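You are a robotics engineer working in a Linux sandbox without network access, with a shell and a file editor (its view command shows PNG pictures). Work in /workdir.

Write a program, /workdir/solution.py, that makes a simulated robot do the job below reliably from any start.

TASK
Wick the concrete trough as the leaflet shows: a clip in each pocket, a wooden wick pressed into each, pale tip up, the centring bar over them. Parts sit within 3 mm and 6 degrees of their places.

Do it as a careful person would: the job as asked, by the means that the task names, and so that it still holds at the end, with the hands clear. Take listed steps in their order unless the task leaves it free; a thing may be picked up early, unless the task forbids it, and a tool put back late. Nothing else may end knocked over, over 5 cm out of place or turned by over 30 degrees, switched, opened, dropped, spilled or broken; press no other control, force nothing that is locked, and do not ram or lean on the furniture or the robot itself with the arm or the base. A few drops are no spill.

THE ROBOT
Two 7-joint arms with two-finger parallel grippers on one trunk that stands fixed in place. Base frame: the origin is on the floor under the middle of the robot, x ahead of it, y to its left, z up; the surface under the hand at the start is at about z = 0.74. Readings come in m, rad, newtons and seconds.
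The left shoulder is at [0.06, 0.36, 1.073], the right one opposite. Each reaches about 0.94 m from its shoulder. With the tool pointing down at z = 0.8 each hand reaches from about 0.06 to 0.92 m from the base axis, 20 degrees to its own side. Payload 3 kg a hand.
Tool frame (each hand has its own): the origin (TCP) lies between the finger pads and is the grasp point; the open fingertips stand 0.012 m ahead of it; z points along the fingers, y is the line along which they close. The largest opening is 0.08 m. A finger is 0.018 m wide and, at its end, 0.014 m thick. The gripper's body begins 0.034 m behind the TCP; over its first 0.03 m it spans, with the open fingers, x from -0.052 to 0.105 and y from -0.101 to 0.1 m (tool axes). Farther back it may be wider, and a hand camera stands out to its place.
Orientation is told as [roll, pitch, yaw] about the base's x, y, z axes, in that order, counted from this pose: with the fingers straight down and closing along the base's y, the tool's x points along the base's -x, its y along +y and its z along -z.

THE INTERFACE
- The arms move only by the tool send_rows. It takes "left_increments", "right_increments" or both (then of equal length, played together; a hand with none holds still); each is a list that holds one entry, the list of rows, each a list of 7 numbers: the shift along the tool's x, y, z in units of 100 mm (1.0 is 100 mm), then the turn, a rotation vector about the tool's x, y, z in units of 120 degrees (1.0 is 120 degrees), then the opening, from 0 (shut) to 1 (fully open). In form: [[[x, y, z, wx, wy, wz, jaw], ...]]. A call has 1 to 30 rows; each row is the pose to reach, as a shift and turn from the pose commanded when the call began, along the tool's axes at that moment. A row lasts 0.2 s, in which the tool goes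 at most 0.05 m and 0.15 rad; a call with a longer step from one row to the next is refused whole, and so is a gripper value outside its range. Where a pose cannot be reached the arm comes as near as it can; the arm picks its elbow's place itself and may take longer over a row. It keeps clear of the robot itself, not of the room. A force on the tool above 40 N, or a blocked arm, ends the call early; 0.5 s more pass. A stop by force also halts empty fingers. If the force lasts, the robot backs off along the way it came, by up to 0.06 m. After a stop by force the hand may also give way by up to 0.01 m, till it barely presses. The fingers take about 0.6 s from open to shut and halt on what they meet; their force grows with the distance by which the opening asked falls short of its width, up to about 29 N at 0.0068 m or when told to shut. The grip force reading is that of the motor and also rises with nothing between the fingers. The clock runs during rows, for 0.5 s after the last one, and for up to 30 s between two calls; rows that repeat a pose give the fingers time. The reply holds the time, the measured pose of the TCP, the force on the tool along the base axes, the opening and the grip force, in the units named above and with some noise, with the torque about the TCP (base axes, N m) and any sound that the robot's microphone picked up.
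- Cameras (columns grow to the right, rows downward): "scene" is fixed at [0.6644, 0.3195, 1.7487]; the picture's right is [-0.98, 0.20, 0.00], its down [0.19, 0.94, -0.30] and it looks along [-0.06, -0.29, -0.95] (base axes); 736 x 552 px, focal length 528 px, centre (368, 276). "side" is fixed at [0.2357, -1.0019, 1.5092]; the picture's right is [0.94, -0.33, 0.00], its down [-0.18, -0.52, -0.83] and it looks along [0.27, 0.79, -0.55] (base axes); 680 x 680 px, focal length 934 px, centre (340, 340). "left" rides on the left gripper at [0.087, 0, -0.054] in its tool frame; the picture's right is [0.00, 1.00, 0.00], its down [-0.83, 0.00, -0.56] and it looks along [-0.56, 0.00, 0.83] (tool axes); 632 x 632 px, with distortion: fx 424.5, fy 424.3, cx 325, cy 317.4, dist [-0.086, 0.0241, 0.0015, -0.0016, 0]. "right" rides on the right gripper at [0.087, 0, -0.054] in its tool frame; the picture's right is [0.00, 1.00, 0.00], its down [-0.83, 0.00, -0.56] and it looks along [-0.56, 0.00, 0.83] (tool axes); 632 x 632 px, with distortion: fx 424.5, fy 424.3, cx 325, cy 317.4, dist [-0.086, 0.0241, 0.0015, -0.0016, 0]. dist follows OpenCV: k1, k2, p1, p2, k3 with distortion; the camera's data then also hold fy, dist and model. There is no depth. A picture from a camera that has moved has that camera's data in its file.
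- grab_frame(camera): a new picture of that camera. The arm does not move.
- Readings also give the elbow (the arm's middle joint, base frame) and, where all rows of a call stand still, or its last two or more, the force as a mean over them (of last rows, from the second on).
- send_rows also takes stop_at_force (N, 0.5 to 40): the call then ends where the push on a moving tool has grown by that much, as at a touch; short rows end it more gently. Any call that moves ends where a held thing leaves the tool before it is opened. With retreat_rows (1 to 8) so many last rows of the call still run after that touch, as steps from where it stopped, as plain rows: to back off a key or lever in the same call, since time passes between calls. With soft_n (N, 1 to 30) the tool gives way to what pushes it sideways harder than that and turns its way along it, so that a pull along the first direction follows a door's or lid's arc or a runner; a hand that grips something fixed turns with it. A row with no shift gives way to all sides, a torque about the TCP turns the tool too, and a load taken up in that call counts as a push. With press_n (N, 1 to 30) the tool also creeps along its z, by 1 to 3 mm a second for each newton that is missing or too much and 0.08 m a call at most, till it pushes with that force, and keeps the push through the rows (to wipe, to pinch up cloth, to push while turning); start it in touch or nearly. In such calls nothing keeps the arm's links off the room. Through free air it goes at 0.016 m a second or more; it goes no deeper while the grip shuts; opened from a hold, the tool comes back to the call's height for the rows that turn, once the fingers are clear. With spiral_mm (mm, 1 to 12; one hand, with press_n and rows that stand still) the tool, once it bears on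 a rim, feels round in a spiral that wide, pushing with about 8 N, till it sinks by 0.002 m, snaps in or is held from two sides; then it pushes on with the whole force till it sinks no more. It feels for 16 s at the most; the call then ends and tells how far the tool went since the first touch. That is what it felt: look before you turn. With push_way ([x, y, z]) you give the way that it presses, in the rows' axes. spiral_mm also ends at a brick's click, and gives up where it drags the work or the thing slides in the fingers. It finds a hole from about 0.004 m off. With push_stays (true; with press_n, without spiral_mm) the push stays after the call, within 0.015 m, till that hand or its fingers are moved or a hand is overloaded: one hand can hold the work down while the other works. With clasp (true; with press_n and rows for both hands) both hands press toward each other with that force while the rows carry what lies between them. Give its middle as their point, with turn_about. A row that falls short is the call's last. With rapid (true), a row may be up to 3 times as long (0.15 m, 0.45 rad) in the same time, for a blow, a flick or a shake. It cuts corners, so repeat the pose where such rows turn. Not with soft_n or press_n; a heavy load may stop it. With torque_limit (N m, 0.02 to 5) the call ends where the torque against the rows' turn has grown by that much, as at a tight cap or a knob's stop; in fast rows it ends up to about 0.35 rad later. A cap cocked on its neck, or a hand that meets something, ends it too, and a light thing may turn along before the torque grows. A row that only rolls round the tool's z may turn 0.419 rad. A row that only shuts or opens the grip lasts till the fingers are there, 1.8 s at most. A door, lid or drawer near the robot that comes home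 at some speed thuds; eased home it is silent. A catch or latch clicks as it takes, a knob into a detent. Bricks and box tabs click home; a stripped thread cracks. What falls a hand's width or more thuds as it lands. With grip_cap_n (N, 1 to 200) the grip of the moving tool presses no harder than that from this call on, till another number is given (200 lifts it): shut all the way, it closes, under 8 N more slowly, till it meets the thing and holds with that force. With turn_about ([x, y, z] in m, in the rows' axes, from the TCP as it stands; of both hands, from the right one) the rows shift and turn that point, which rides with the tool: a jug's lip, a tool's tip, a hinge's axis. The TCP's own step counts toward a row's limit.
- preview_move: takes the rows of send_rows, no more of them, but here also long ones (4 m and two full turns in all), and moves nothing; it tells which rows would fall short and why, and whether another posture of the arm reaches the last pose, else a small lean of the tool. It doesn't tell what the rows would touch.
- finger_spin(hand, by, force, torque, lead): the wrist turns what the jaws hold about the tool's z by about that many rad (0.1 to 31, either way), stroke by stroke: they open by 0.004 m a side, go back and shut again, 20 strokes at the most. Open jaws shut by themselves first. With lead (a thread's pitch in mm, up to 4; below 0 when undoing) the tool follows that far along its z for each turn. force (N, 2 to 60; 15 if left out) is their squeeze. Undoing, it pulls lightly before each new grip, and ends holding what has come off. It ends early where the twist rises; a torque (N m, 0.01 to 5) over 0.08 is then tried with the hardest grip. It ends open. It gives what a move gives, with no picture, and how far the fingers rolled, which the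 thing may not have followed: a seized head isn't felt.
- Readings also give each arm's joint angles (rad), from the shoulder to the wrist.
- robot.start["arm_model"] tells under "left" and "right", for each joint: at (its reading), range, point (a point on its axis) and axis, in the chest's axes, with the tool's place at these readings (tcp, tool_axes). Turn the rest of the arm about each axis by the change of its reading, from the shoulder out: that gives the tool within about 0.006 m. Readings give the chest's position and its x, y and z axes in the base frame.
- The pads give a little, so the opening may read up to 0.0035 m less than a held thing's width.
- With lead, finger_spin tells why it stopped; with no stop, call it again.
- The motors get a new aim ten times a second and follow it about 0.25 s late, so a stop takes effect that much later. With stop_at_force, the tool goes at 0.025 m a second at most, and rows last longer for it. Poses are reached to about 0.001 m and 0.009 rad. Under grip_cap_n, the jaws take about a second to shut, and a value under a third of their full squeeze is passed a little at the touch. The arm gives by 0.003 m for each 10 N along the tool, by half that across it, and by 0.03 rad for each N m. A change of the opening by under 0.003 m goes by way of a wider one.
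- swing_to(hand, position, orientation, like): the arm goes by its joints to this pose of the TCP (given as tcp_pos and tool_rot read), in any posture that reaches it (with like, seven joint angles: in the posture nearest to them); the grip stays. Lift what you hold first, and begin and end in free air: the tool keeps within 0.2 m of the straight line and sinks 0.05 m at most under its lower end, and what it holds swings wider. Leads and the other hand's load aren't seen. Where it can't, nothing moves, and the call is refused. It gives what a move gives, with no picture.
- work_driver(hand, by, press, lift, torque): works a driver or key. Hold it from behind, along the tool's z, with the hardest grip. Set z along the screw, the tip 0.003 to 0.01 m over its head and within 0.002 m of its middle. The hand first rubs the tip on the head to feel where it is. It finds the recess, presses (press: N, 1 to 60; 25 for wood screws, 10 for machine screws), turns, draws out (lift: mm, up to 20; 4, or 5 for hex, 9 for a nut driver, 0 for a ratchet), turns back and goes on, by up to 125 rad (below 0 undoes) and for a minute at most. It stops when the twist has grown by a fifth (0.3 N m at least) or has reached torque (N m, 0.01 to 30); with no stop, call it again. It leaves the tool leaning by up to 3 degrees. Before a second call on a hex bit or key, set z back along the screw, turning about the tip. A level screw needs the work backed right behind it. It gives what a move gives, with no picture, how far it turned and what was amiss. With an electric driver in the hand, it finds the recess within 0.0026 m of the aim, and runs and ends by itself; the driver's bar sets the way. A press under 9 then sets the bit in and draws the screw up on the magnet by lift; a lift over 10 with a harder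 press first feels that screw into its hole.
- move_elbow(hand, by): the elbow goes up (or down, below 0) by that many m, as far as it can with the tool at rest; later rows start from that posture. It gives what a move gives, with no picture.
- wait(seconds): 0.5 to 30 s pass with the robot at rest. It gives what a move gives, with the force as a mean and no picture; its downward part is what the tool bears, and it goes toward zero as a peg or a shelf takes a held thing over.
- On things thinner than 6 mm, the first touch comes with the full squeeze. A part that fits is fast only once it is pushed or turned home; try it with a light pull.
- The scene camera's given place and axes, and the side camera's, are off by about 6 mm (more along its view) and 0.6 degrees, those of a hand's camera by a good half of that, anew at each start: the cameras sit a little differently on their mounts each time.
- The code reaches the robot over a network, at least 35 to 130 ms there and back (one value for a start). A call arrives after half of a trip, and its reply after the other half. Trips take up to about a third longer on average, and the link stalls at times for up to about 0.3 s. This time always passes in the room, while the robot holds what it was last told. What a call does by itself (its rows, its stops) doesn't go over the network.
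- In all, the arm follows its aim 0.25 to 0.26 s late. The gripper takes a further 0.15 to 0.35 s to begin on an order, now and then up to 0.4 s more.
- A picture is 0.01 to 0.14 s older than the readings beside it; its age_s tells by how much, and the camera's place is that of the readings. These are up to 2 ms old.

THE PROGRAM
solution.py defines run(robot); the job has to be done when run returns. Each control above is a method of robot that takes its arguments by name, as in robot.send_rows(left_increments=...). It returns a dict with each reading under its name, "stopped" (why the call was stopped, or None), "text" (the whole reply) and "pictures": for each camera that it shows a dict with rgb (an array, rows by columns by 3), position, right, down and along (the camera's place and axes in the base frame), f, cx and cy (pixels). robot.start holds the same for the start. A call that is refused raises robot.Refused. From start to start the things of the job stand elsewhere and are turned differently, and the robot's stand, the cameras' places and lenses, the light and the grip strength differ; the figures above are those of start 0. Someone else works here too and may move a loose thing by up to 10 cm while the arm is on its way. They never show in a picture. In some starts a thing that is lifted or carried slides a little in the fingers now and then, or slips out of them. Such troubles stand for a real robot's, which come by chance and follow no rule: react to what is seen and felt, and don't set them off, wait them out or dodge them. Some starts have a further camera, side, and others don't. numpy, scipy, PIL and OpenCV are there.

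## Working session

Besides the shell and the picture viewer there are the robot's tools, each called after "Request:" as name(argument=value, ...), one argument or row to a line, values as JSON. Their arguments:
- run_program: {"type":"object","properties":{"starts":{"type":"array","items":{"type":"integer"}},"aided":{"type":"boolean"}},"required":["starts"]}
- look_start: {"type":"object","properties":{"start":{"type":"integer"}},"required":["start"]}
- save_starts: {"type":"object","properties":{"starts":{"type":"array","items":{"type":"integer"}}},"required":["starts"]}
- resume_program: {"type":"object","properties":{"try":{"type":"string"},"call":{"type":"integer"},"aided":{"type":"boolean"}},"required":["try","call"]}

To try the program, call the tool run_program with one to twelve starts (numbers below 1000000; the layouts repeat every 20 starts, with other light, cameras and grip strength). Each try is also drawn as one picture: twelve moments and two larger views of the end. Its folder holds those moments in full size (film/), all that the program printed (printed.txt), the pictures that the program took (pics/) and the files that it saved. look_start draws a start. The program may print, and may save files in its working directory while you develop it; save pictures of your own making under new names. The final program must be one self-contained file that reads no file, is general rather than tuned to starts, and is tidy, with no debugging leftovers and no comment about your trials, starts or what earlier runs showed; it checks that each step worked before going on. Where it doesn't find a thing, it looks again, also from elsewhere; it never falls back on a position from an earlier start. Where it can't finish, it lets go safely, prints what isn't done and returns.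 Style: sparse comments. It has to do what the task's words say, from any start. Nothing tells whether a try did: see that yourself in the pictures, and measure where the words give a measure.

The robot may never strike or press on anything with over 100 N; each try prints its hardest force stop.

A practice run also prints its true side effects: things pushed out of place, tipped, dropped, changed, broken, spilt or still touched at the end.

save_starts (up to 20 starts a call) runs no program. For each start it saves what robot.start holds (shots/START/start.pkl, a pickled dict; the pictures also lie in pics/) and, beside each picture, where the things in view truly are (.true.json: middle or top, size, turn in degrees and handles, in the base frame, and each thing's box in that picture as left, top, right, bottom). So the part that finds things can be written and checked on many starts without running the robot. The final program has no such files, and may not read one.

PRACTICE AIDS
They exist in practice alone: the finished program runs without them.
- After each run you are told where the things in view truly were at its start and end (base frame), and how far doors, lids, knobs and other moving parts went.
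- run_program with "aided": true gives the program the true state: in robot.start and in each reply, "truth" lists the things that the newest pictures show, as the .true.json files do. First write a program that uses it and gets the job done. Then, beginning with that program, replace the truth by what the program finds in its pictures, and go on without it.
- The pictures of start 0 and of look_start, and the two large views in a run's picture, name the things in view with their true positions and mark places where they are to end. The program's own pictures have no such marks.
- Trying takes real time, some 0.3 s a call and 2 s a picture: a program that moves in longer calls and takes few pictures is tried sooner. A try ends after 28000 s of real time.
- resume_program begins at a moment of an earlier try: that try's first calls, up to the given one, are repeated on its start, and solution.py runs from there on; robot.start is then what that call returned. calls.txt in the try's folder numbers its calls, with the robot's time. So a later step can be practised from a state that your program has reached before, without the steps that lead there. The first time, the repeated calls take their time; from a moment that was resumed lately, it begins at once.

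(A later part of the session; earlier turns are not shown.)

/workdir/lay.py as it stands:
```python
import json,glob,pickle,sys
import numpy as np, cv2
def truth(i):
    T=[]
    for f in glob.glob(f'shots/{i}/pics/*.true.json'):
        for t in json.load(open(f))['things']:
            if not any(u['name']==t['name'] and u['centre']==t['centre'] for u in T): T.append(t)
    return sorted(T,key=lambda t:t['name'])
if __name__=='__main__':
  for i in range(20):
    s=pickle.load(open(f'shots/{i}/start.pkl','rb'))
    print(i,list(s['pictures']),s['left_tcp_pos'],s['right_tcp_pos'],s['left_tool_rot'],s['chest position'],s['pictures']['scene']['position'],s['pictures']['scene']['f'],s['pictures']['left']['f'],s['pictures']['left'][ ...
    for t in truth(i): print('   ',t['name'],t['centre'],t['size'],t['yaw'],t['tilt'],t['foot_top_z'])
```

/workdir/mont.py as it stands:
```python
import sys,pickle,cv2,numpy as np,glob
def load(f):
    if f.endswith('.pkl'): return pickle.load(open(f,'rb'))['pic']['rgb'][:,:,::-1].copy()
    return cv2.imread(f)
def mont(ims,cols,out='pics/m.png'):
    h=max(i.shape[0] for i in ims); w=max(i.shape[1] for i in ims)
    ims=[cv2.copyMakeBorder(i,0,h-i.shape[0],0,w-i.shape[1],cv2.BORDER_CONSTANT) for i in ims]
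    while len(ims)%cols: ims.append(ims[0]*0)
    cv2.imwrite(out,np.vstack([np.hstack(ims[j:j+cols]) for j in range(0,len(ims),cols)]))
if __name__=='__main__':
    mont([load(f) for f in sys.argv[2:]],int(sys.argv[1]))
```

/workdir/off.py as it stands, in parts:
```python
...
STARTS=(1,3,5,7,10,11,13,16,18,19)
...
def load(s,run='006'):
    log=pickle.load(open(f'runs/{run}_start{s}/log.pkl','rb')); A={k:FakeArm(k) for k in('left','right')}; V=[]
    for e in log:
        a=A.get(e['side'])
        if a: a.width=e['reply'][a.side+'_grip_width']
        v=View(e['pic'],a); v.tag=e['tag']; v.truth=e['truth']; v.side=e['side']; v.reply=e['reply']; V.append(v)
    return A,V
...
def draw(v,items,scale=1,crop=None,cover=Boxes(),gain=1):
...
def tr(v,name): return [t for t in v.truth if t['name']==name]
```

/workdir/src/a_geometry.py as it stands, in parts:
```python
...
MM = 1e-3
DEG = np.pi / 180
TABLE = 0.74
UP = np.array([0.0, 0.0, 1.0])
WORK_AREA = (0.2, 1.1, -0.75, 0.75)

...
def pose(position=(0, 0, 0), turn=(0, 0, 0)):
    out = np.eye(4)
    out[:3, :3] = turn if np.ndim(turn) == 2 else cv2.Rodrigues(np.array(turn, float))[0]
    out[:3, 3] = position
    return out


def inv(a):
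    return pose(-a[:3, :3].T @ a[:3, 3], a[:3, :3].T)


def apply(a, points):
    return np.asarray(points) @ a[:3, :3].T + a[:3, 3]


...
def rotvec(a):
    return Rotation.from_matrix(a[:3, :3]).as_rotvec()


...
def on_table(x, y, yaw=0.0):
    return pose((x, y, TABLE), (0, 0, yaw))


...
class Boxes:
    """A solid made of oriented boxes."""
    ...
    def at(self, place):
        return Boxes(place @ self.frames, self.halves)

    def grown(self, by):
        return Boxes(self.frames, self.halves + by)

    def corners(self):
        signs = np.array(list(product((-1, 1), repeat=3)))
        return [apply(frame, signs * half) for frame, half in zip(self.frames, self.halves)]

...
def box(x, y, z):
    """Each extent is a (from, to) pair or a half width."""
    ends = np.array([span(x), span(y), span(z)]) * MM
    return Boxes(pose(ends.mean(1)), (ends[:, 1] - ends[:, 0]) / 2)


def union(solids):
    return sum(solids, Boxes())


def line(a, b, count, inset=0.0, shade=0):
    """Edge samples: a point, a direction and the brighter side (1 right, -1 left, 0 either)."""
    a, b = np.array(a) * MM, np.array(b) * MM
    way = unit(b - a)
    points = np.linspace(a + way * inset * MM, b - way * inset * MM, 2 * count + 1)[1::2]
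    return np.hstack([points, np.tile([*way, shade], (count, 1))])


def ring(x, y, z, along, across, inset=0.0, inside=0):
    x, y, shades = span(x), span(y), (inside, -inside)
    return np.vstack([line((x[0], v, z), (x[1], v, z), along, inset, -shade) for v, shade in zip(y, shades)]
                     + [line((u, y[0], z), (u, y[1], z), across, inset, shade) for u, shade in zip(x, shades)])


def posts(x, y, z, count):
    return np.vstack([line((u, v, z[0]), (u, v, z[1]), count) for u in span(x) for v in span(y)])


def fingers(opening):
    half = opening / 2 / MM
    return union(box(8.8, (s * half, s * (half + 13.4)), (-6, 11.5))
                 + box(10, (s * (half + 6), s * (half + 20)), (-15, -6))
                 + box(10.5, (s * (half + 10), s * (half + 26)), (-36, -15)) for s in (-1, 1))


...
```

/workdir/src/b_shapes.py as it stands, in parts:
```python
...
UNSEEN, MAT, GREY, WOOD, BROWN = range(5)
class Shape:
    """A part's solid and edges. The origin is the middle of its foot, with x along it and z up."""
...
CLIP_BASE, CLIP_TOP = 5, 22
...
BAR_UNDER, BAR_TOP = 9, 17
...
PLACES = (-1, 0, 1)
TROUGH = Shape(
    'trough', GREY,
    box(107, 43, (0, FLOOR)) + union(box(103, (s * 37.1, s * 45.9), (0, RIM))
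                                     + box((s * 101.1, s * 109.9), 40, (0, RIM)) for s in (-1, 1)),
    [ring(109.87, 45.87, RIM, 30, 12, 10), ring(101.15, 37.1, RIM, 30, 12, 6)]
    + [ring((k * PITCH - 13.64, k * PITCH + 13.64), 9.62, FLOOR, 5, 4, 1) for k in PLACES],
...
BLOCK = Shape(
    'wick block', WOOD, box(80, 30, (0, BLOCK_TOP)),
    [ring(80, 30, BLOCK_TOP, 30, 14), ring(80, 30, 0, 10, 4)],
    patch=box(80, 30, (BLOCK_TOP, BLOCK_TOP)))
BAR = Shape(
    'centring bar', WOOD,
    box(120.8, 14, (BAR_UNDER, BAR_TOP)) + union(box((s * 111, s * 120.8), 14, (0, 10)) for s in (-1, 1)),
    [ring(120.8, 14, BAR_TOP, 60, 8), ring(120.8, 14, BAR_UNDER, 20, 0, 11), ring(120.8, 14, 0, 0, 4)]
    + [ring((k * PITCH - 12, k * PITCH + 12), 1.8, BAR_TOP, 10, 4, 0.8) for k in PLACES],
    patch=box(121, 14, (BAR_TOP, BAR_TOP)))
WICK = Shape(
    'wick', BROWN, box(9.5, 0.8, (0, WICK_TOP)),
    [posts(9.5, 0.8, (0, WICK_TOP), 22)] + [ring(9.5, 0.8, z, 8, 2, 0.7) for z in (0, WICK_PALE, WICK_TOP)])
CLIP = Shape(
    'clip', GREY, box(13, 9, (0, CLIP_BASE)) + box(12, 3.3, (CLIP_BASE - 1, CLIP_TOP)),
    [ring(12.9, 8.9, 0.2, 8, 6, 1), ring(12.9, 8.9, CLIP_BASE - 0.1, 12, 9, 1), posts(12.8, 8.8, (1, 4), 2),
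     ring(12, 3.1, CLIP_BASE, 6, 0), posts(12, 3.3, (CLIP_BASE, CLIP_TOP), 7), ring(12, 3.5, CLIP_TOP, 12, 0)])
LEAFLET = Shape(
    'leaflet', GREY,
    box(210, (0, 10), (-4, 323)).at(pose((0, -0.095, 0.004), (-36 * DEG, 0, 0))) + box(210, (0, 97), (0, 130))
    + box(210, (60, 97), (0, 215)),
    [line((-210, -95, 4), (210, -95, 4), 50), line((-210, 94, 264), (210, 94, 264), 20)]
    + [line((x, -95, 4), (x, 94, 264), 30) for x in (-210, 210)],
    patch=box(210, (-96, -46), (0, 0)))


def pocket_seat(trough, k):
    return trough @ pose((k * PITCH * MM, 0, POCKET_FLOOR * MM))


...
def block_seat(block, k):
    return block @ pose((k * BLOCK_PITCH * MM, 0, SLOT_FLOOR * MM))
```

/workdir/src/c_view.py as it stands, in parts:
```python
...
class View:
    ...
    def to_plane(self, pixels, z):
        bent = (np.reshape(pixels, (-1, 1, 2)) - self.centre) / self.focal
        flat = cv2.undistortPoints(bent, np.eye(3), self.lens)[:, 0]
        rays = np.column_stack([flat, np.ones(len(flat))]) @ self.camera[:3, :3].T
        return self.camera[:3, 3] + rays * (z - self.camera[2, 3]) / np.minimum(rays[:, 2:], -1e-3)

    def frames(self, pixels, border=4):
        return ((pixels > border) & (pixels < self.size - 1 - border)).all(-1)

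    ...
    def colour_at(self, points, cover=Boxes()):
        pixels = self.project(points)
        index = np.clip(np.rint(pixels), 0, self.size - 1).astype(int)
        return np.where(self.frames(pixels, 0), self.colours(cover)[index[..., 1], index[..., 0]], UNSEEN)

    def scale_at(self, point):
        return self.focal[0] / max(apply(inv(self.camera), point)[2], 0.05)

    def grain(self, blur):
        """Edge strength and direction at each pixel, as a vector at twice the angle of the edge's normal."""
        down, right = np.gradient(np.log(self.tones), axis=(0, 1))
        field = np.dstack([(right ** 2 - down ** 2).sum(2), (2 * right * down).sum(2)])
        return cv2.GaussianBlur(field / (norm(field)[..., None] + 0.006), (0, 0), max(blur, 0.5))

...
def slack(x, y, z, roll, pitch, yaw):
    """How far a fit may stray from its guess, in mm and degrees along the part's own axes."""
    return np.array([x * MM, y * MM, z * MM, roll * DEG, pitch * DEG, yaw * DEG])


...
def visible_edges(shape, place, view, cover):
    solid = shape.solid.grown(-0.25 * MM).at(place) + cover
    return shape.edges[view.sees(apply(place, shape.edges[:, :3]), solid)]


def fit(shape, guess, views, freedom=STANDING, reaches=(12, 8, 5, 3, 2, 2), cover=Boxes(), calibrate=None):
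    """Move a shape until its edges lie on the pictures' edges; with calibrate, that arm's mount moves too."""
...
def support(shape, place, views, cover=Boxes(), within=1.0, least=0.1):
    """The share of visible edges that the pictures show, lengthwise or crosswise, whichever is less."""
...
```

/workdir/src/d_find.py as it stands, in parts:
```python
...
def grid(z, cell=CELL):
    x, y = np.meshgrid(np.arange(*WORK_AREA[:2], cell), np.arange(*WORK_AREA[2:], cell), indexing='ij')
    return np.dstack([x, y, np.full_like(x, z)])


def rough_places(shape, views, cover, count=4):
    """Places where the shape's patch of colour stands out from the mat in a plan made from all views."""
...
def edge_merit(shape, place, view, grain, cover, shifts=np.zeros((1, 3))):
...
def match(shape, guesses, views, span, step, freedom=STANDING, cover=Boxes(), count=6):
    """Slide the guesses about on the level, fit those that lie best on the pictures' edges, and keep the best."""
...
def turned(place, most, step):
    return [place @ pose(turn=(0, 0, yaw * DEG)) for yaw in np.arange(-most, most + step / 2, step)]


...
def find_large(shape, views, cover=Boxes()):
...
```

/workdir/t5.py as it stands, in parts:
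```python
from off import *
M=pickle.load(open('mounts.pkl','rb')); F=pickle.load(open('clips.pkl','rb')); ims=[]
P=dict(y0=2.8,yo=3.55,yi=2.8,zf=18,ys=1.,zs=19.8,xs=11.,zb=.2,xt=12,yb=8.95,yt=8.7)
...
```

```bash
cd /workdir && python - <<'EOF'
s=open('src/b_shapes.py').read()
a=s.index("CLIP = Shape("); b=s.index("LEAFLET = Shape(")
s=s[:a]+'''CLIP = Shape(
    'clip', GREY, box(13, 9, (0, CLIP_BASE)) + box(12, 2.8, (CLIP_BASE - 1, CLIP_TOP)),
    [ring(12.8, 8.8, 0.3, 8, 6, 1), ring(12.9, 8.9, CLIP_BASE - 0.3, 12, 9, 1), posts(12.7, 8.7, (1, 4), 2),
     ring(12, 2.7, CLIP_BASE, 6, 0), ring(12, 3.6, CLIP_TOP, 12, 0)]
    + [line((x, s * 2.7, CLIP_BASE), (x, s * 3.6, CLIP_TOP), 7) for x in (-12, 12) for s in SIDES])
HELD_CLIP = Shape(
    'clip', GREY, box(1, 1, (1, 2)),
    [line((-12.8, -7, 0.3), (-12.8, 7, 0.3), 10), line((-11.3, -0.6, 19.9), (-11.3, 0.6, 19.9), 3, 0, -1)]
    + [edge for s in SIDES for edge in (
        line((-12, s * 9, 1.2), (-12, s * 9, 3.8), 4), line((-12, s * 2.6, 5), (-12, s * 3.67, 22), 10, 1, s),
        line((-12, s * 0.9, 17.8), (-12, s * 2.72, 22), 5, 0.8), line((12, s * 1.8, 19.9), (12, s * 2.72, 22), 4, 0.3),
        line((-5, s * 0.9, 17.8), (10, s * 0.9, 17.8), 8, 0, -s))])
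'''+s[b:]
s=s.replace("for s in (-1, 1)","for s in SIDES")
s=s.replace("1.8, BAR_TOP, 10, 4, 0.8)","1.8, BAR_TOP, 10, 4, 0.8, -1)")
open('src/b_shapes.py','w').write(s)
s=open('src/a_geometry.py').read()
s=s.replace("for s in (-1, 1)","for s in SIDES").replace("product((-1, 1), repeat","product(SIDES, repeat").replace("WORK_AREA =","SIDES = (-1, 1)\nWORK_AREA =")
open('src/a_geometry.py','w').write(s)
s=open('src/d_find.py').read()
s+='''def find_stores(views, cover):
    """Columns over the carton and the candles: no view shows the mat there, and something above looks like wood."""
    cell = 0.015
    ground = grid(TABLE, cell)
    seen = np.array([view.colour_at(ground, cover) for view in views])
    above = np.array([view.colour_at(ground + 0.087 * UP, cover) for view in views])
    wooden = ndimage.binary_opening((above == WOOD).any(0) & ~(above == MAT).any(0), np.ones((2, 2)))
    taken = ndimage.binary_dilation(wooden, iterations=3) & ~ndimage.binary_opening((seen == MAT).any(0))
    columns = Boxes()
    for part in ndimage.find_objects(ndimage.label(taken, [[0, 1, 0]] * 3)[0]):
        low, high = ground[part].min((0, 1)), ground[part].max((0, 1)) + 0.145 * UP
        columns += Boxes(pose((low + high) / 2), (high - low + cell) / 2)
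    return columns


def islands(view, cover):
    """Small things on the mat, each as its colour and a point of the table under it."""
    colours = view.colours(cover)
    labels = ndimage.label(ndimage.binary_closing(colours > MAT, iterations=2))[0]
    for number, part in enumerate(ndimage.find_objects(labels), 1):
        inside = labels[part] == number
        pixels = np.argwhere(inside)[:, ::-1] + (part[1].start, part[0].start)
        point = view.to_plane(pixels.mean(0), TABLE + 0.007)[0]
        area = len(pixels) / (view.scale_at(point) * MM) ** 2
        within = WORK_AREA[0] < point[0] < WORK_AREA[1] and WORK_AREA[2] < point[1] < WORK_AREA[3]
        if 120 < area < 2200 and within and view.frames(pixels, 2).all():
            yield BROWN if (colours[part][inside] >= WOOD).mean() > 0.3 else GREY, point - 0.007 * UP


'''
open('src/d_find.py','w').write(s)
EOF
cat > t1.py <<'EOF'
from off import *
import lay
M=pickle.load(open('mounts.pkl','rb')); ims=[]
for s in STARTS:
    A,V=load(s); S=[v for v in V if v.tag=='survey']; T=list({(t['name'],tuple(t['centre'])):t for t in lay.truth(s)+[u for v in S for u in v.truth]}.values())
    for k in A: 
        if (s,k)!=(11,'right'): A[k].mount=M[s,k][0]
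    P={sh:find_large(sh,S) for sh in(LEAFLET,TROUGH,BLOCK,BAR)}
    cover=union(sh.solid.at(p) for sh,p in P.items())+union(WICK.solid.at(block_seat(P[BLOCK],k)) for k in PLACES)
    st=find_stores(S,cover.grown(.008)); im=np.zeros((300,520,3),np.uint8)+40
    px=lambda p:np.rint(np.stack([(.78-np.asarray(p)[...,1])/.003,(1.12-np.asarray(p)[...,0])/.003],-1)).astype(np.int32)
    for b,c in((cover,(120,120,120)),(st,(0,100,200))):
        for q in b.corners(): cv2.fillConvexPoly(im,cv2.convexHull(px(q)),c)
    for t in T:
        q=apply(on_table(*t['centre'][:2],t['yaw']*DEG),np.array([(1,1,0),(1,-1,0),(-1,-1,0),(-1,1,0)])*t['size']/2); cv2.polylines(im,[px(q)],True,(0,255,0))
    for v in S:
        for c,p in islands(v,(cover+st).grown(.006)): cv2.circle(im,tuple(int(x) for x in px(p)),2,(255,255,255) if c==GREY else (0,0,255),-1)
    cv2.putText(im,str(s),(4,290),0,.6,(0,255,255)); ims.append(im)
mont(ims,3)
EOF
python t1.py
```

```text
Traceback (most recent call last):
  File "/workdir/t1.py", line 9, in <module>
    cover=union(sh.solid.at(p) for sh,p in P.items())+union(WICK.solid.at(block_seat(P[BLOCK],k)) for k in PLACES)
          ~~~~~^^^^^^^^^^^^^^^^^^^^^^^^^^^^^^^^^^^^^^
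  File "src/a_geometry.py", line 154, in union
    return sum(solids, Boxes())
  File "/workdir/t1.py", line 9, in <genexpr>
    cover=union(sh.solid.at(p) for sh,p in P.items())+union(WICK.solid.at(block_seat(P[BLOCK],k)) for k in PLACES)
                ~~~~~~~~~~~^^^
  File "src/a_geometry.py", line 105, in at
    return Boxes(place @ self.frames, self.halves)
                 ~~~~~~^~~~~~~~~~~~~
ValueError: matmul: Input operand 0 does not have enough dimensions (has 0, gufunc core with signature (n?,k),(k,m?)->(n?,m?) requires 1)
```

View /workdir/pics/m.png

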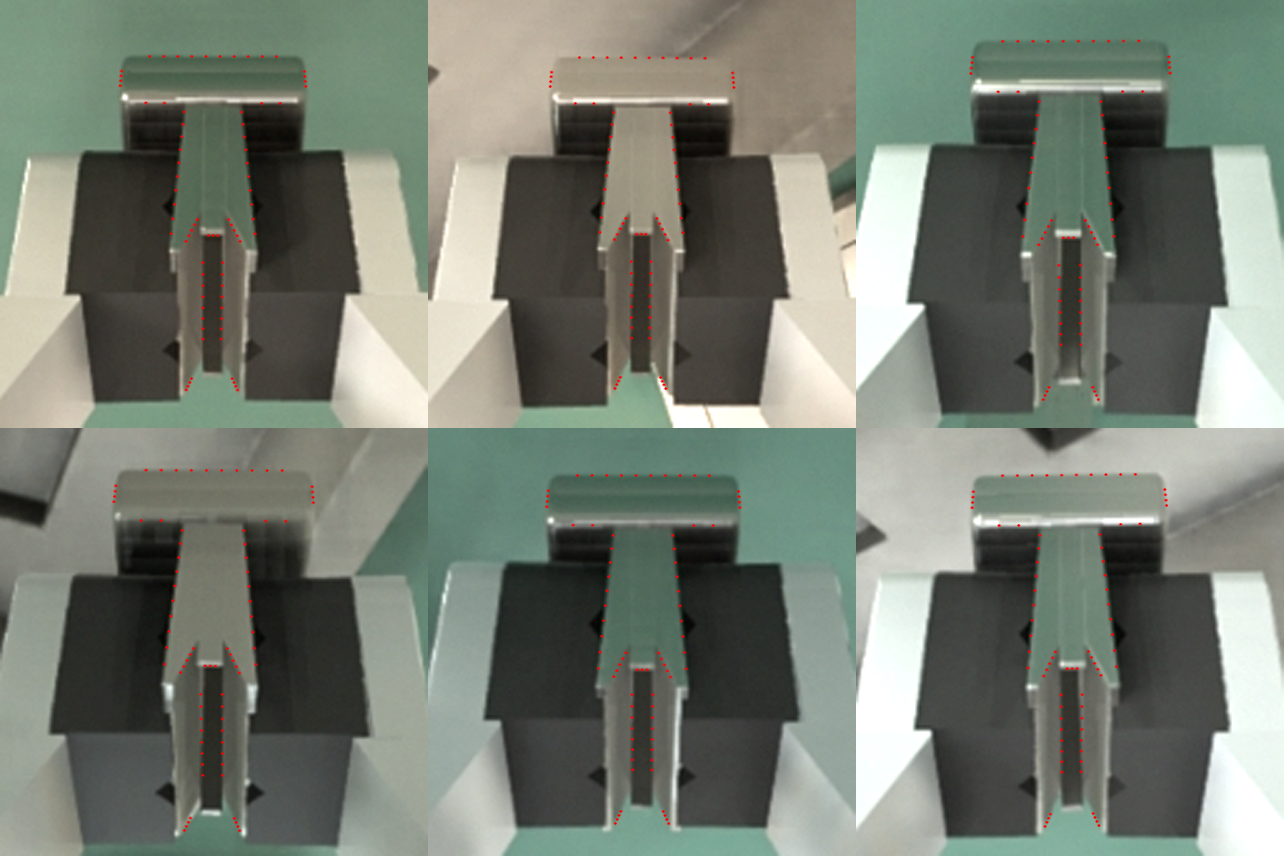

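```bash
cd /workdir && cat > t2.py <<'EOF'
from off import *
M=pickle.load(open('mounts.pkl','rb')); ims=[]
for s in STARTS:
    A,V=load(s); S=[v for v in V if v.tag=='survey']; o=[]
    for shape in(LEAFLET,TROUGH,BLOCK,BAR):
        cover=Boxes(); rough=next(rough_places(shape,S,cover))
        view = max(S, key=lambda v: len(visible_edges(shape, rough, v, cover)) * v.scale_at(rough[:3, 3]) ** 0.3)
        place = match(shape, turned(rough, 6, 1.5), [view], 0.042, 0.003, slack(20, 20, 3, 0.3, 0.3, 10), cover)
        o.append(support(shape, place, [view], cover, 1.5, 0.4))
        if o[-1]<.7 and len(ims)<3: ims.append(draw(view,[(shape,place)]))
    print(s,np.array(o))
mont(ims,3)
EOF
python t2.py
```

```text
1 [0.5  1.   0.86 0.95]
3 [0.48 1.   0.94 0.9 ]
5 [0.74 0.99 1.   0.93]
7 [0.41 1.   1.   0.91]
10 [0.57 1.   1.   0.9 ]
11 [0.57 1.   0.97 0.98]
13 [0.4  1.   0.97 1.  ]
16 [0.75 1.   0.91 0.91]
18 [0.47 0.98 0.97 0.9 ]
19 [0.44 1.   1.   1.  ]
```

View /workdir/pics/m.png

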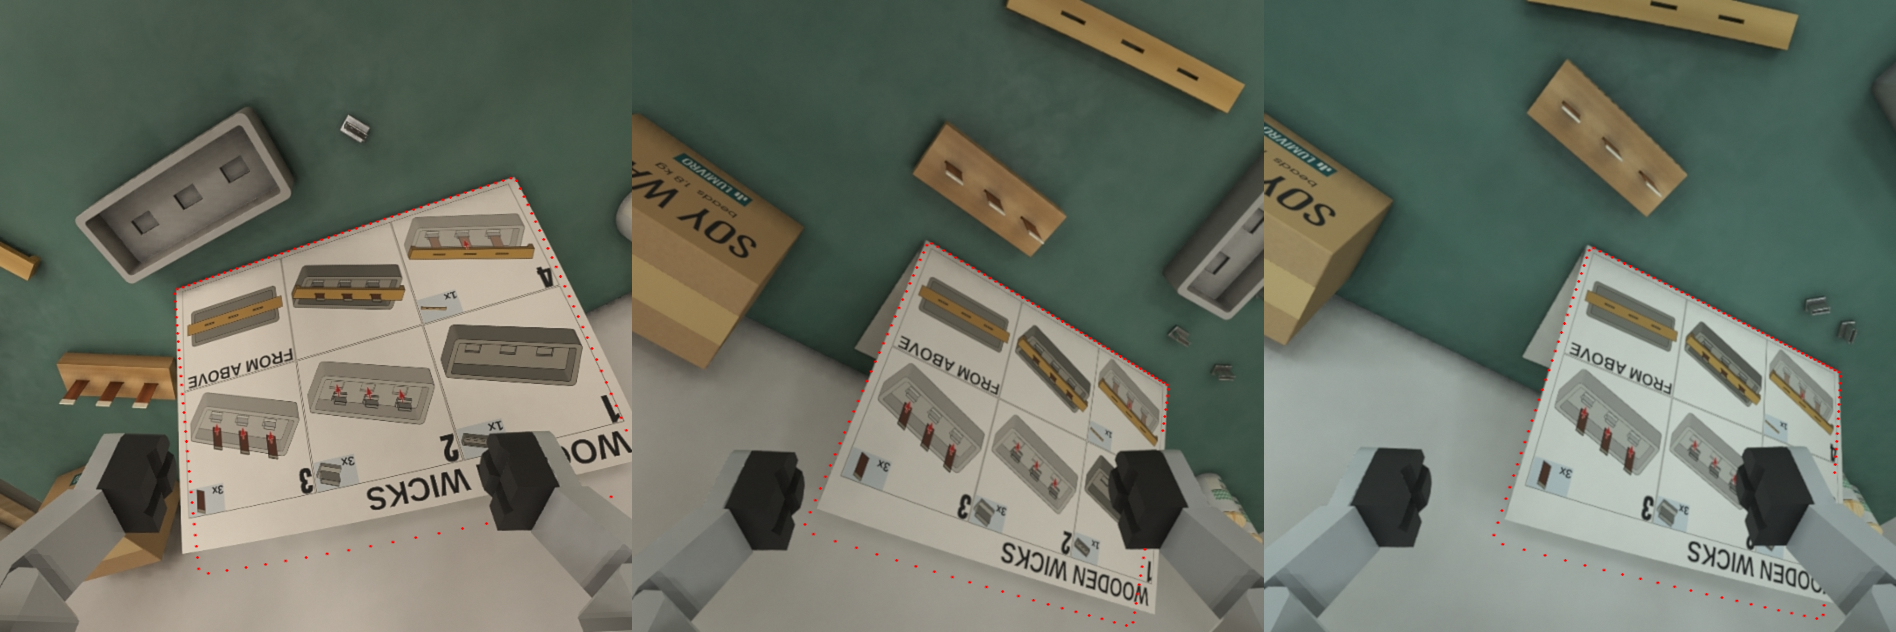

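```bash
cd /workdir && cat > t2.py <<'EOF'
from off import *
import lay
M=pickle.load(open('mounts.pkl','rb')); ims=[]
def sh(y,z,w=210,y0=-95,z0=3): return Shape('l',GREY,box(1,1,1),[line((-w,y0,z0),(w,y0,z0),50),line((-w,y,z),(w,y,z),30)]+[line((x,y0,z0),(x,y,z),30) for x in(-w,w)])
for s in (3,7,13,19):
    A,V=load(s); S=[v for v in V if v.tag=='survey']
    for k in A: A[k].mount=M[s,k][0]
    t=[t for t in lay.truth(s)+[u for v in V for u in v.truth] if t['name']=='leaflet'][0]; p=on_table(*t['centre'][:2],t['yaw']*DEG)
    G=[v.grain(1.5) for v in S]
    sc,y,z=max((sum(edge_merit(sh(y,z),p,v,g,Boxes())[0] for v,g in zip(S,G)),y,z) for y in range(40,100,3) for z in range(252,272,2))
    q=fit(sh(y,z),p,S,reaches=(4,3,2)); print(t['size'],t['foot_top_z'],y,z,(inv(p)@q)[:3,3]*1e3,[round(support(sh(y,z),q,[v],within=1.5),2) for v in S])
EOF
python t2.py
```

```text
[0.42, 0.193, 0.265] [0.74, 1.005] 52 268 [-0.48 -0.8   0.51] [np.float64(1.0), np.float64(0.88), np.float64(1.0), np.float64(1.0), np.float64(0.62), np.float64(1.0)]
[0.42, 0.193, 0.265] [0.74, 1.005] 46 268 [ 0.9  -2.98  0.58] [np.float64(0.94), np.float64(0.33), np.float64(0.73), np.float64(0.49), np.float64(0.71), np.float64(1.0)]
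[0.42, 0.193, 0.265] [0.74, 1.005] 52 266 [ 0.6  -1.12  0.43] [np.float64(1.0), np.float64(1.0), np.float64(0.88), np.float64(0.94), np.float64(0.98), np.float64(1.0)]
[0.42, 0.193, 0.265] [0.74, 1.005] 52 266 [-2.27 -0.47  0.34] [np.float64(1.0), np.float64(1.0), np.float64(1.0), np.float64(1.0), np.float64(0.96), np.float64(0.9)]
```

```bash
cd /workdir && python - <<'EOF'
s=open('src/b_shapes.py').read()
a=s.index("LEAFLET = Shape("); b=s.index("def pocket_seat")
s=s[:a]+'''LEAFLET = Shape(
    'leaflet', GREY,
    box(210, (0, 10), (-3, 302)).at(pose((0, -0.095, 0.003), (-29.2 * DEG, 0, 0))) + box(210, (-45, 97), (0, 85))
    + box(210, (10, 85), (0, 185)),
    [line((-210, -95, 3), (210, -95, 3), 50), line((-210, 52, 266), (210, 52, 266), 20)]
    + [line((x, -95, 3), (x, 52, 266), 30) for x in (-210, 210)],
    patch=box(210, (-96, -46), (0, 0)))


'''+s[b:]
open('src/b_shapes.py','w').write(s)
EOF
python t1.py
```

```text
(no output)
```

View /workdir/pics/m.png

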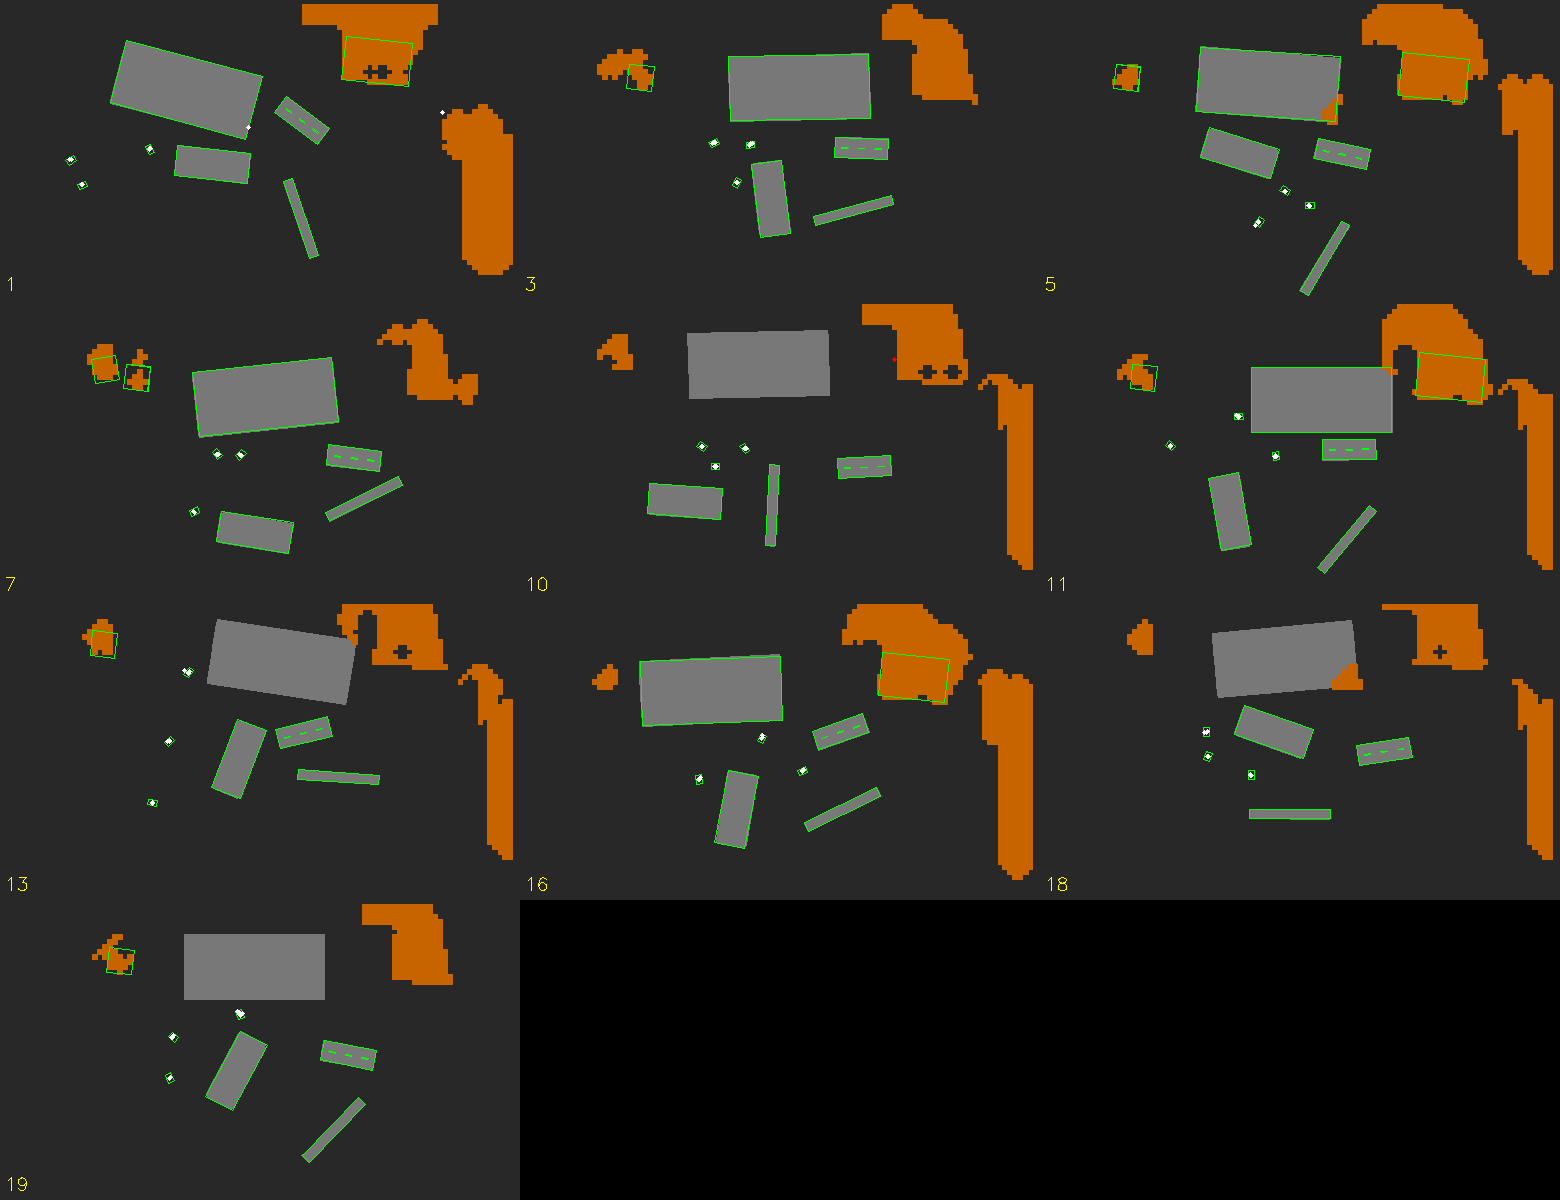

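```bash
cd /workdir && python - <<'EOF'
s=open('src/d_find.py').read()
s=s.replace("ndimage.binary_opening((above == WOOD).any(0) & ~","ndimage.binary_opening(((above == WOOD).sum(0) > 1) & ~")
a=s.index("def islands(")
s=s[:a]+'''def islands(view, cover):
    """Small things with mat around them, each as its likely shape and the point of the table under it."""
    colours = view.colours(cover)
    labels, count = ndimage.label(ndimage.binary_closing(colours > MAT, iterations=2))
    for number in range(1, count + 1):
        inside = labels == number
        pixels = np.argwhere(inside)[:, ::-1]
        point = view.to_plane(pixels.mean(0), TABLE + 0.007)[0] - 0.007 * UP
        area = len(pixels) / (view.scale_at(point) * MM) ** 2
        within = WORK_AREA[0] < point[0] < WORK_AREA[1] and WORK_AREA[2] < point[1] < WORK_AREA[3]
        if 120 < area < 2200 and within and view.frames(pixels, 2).all():
            if (colours[ndimage.binary_dilation(inside, iterations=4) & ~inside] == MAT).mean() > 0.5:
                yield WICK if (colours[inside] >= WOOD).mean() > 0.3 else CLIP, point


'''
open('src/d_find.py','w').write(s)
EOF
cat > t3.py <<'EOF'
from off import *
M=pickle.load(open('mounts.pkl','rb')); ims=[]
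for s in STARTS:
    if s==11: continue
    A,V=load(s); A['right'].mount=M[s,'right'][0]
    for sh in(BLOCK,BAR):
        W=[v for v in V if v.tag==sh.name]; t=tr(W[-1],sh.name)[0]; g=on_table(*t['centre'][:2],t['yaw']*DEG); fr=slack(20,20,1.5,.15,.15,10)
        cover=union(WICK.solid.at(block_seat(g,k)) for k in PLACES).grown(.002) if sh is BLOCK else Boxes()
        p=fit(sh,g,W,fr,cover=cover); o=[]
        for v in W:
            q=fit(sh,g,[v],fr,cover=cover); o+=[(inv(p)@q)[:3,3]*1e3,round(support(sh,q,[v],cover),2)]
        print(s,sh.name[:4],'%.1f'%((p[2,3]-M[s,'right'][1][2,3])*1e3),*o)
        if sh is BLOCK:
            o=[]
            for k in PLACES:
                q=fit(WICK,block_seat(p,k),W,slack(2,1,.5,3,3,3),(6,4,3,2,2),BLOCK.solid.at(p)); d=inv(block_seat(p,k))@q
                o+=[d[:3,3]*1e3,rotvec(d)/DEG,round(support(WICK,q,W,BLOCK.solid.at(p)),2)]
            print('    ',*o)
        if s in(1,7): ims.append(draw(W[1],[(sh,p)]+([(WICK,q)] if sh is BLOCK else []),1.2,((325,240),230)))
mont(ims,4)
EOF
python t3.py
```

```text
1 wick 0.5 [ 0.05  0.55 -0.48] 0.98 [-0.09  0.03 -0.26] 1.0 [-0.02 -0.24 -0.45] 1.0
     [0.31 0.23 0.35] [2.18 0.24 0.08] 0.8 [-0.03  0.06  0.27] [2.01 0.3  0.07] 0.85 [-0.37 -0.67  0.48] [-0.02  0.89  2.15] 0.4
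1 cent 0.9 [ 0.28 -0.15 -0.61] 0.92 [ 0.19  0.09 -0.35] 0.92 [-0.06  0.11 -0.21] 1.0
3 wick 0.1 [ 0.06 -0.08  0.08] 1.0 [ 0.11  0.01 -0.09] 1.0 [-0.49  0.04 -0.15] 1.0
     [-0.02 -0.29  0.09] [ 0.13 -0.12  1.71] 0.48 [ 0.06 -0.99  0.79] [-0.01  0.12 -0.83] 0.44 [ 0.19 -1.26  0.13] [-0.56  0.   -0.06] 0.5
3 cent 0.5 [0.03 0.11 0.15] 1.0 [-0.05 -0.03 -0.04] 1.0 [ 0.15 -0.09 -0.17] 0.98
5 wick 0.4 [ 0.27  0.24 -0.5 ] 1.0 [-0.08  0.2  -0.32] 1.0 [-0.07 -0.09 -0.16] 1.0
     [0.32 0.08 0.09] [ 2.04  0.07 -0.07] 0.91 [ 0.1  -0.03  0.12] [ 1.98  0.11 -0.  ] 0.93 [ 0.06 -0.09 -0.02] [1.92 0.03 0.6 ] 0.82
5 cent 0.5 [-0.06 -0.09 -0.01] 1.0 [ 0.15 -0.12 -0.14] 1.0 [-0.05  0.08 -0.08] 1.0
7 wick 0.2 [ 0.17  0.03 -0.05] 0.98 [-0.06  0.18 -0.27] 1.0 [-0.1  -0.04 -0.02] 1.0
     [ 0.01 -0.5   0.04] [ 0.07 -0.04  0.48] 0.48 [ 0.04  0.09 -0.02] [ 2.04  0.14 -0.31] 0.86 [-0.03  0.56  0.12] [1.04 0.06 0.22] 0.4
7 cent 0.2 [ 0.06 -0.06  0.06] 0.95 [ 0.03 -0.25  0.18] 1.0 [-0.12  0.16  0.48] 1.0
10 wick 0.3 [ 0.07 -0.05  0.05] 0.95 [ 0.04  0.05 -0.1 ] 1.0 [-0.35  0.03 -0.17] 0.97
     [-0.03 -0.46  0.05] [ 0.09 -0.01  1.11] 0.42 [ 0.05  0.19 -0.  ] [ 2.13 -0.03 -0.1 ] 0.83 [ 0.13 -1.03  0.25] [-0.27 -0.04  0.5 ] 0.36
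10 cent 1.3 [-0.    0.1  -0.29] 1.0 [-0.08 -0.24 -0.72] 1.0 [-0.21 -0.56 -0.83] 1.0
13 wick 0.0 [ 0.14 -0.04 -0.03] 0.98 [-0.15  0.03  0.16] 1.0 [ 0.69 -0.08  0.38] 0.83
     [0.04 0.08 0.08] [ 2.    0.07 -0.2 ] 0.86 [-0.    0.15  0.08] [ 2.09  0.06 -0.3 ] 0.82 [ 0.   -1.33  0.32] [-0.56 -0.04  0.05] 0.35
13 cent 0.2 [-0.02  0.08  0.06] 1.0 [-0.01  0.04  0.16] 1.0 [-0.04 -0.02  0.23] 1.0
16 wick -0.0 [ 0.05  0.17 -0.13] 0.98 [-0.02 -0.03 -0.03] 1.0 [ 0.08 -0.25  0.44] 0.91
     [ 0.    0.01 -0.06] [ 1.8  -0.11 -0.23] 0.89 [ 0.05  0.13 -0.2 ] [ 1.85 -0.13 -0.01] 0.86 [-0.12  0.06 -0.21] [ 1.83  0.12 -0.13] 0.9
16 cent 0.3 [0.1  0.26 0.11] 1.0 [-0.12 -0.05  0.05] 1.0 [ 0.02 -0.11  0.01] 0.92
18 wick 0.1 [ 0.47  0.06 -0.3 ] 0.98 [ 0.03  0.25 -0.2 ] 1.0 [-0.24 -0.01 -0.19] 1.0
     [ 0.45 -1.33  0.32] [-0.48  0.06  0.52] 0.44 [ 0.37 -0.15  0.19] [ 1.88 -0.07 -0.44] 0.87 [ 0.03 -0.71  0.18] [1.41 0.01 0.01] 0.87
18 cent 0.7 [-0.11 -0.06 -0.3 ] 1.0 [ 0.15 -0.34 -0.46] 0.96 [ 0.33  0.12 -0.38] 0.91
19 wick 0.3 [ 0.23 -0.02 -0.1 ] 1.0 [ 0.01  0.12 -0.04] 1.0 [-0.32 -0.04 -0.33] 1.0
     [ 0.37 -1.39  0.05] [-0.72 -0.53 -0.64] 0.5 [-0.03 -0.62  0.39] [ 0.16  0.42 -1.3 ] 0.51 [-0.08  0.34  0.03] [0.84 0.25 0.7 ] 0.56
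19 cent 0.5 [0.1  0.05 0.04] 0.96 [-0.35 -0.01  0.12] 1.0 [ 0.1  -0.12 -0.05] 1.0
```

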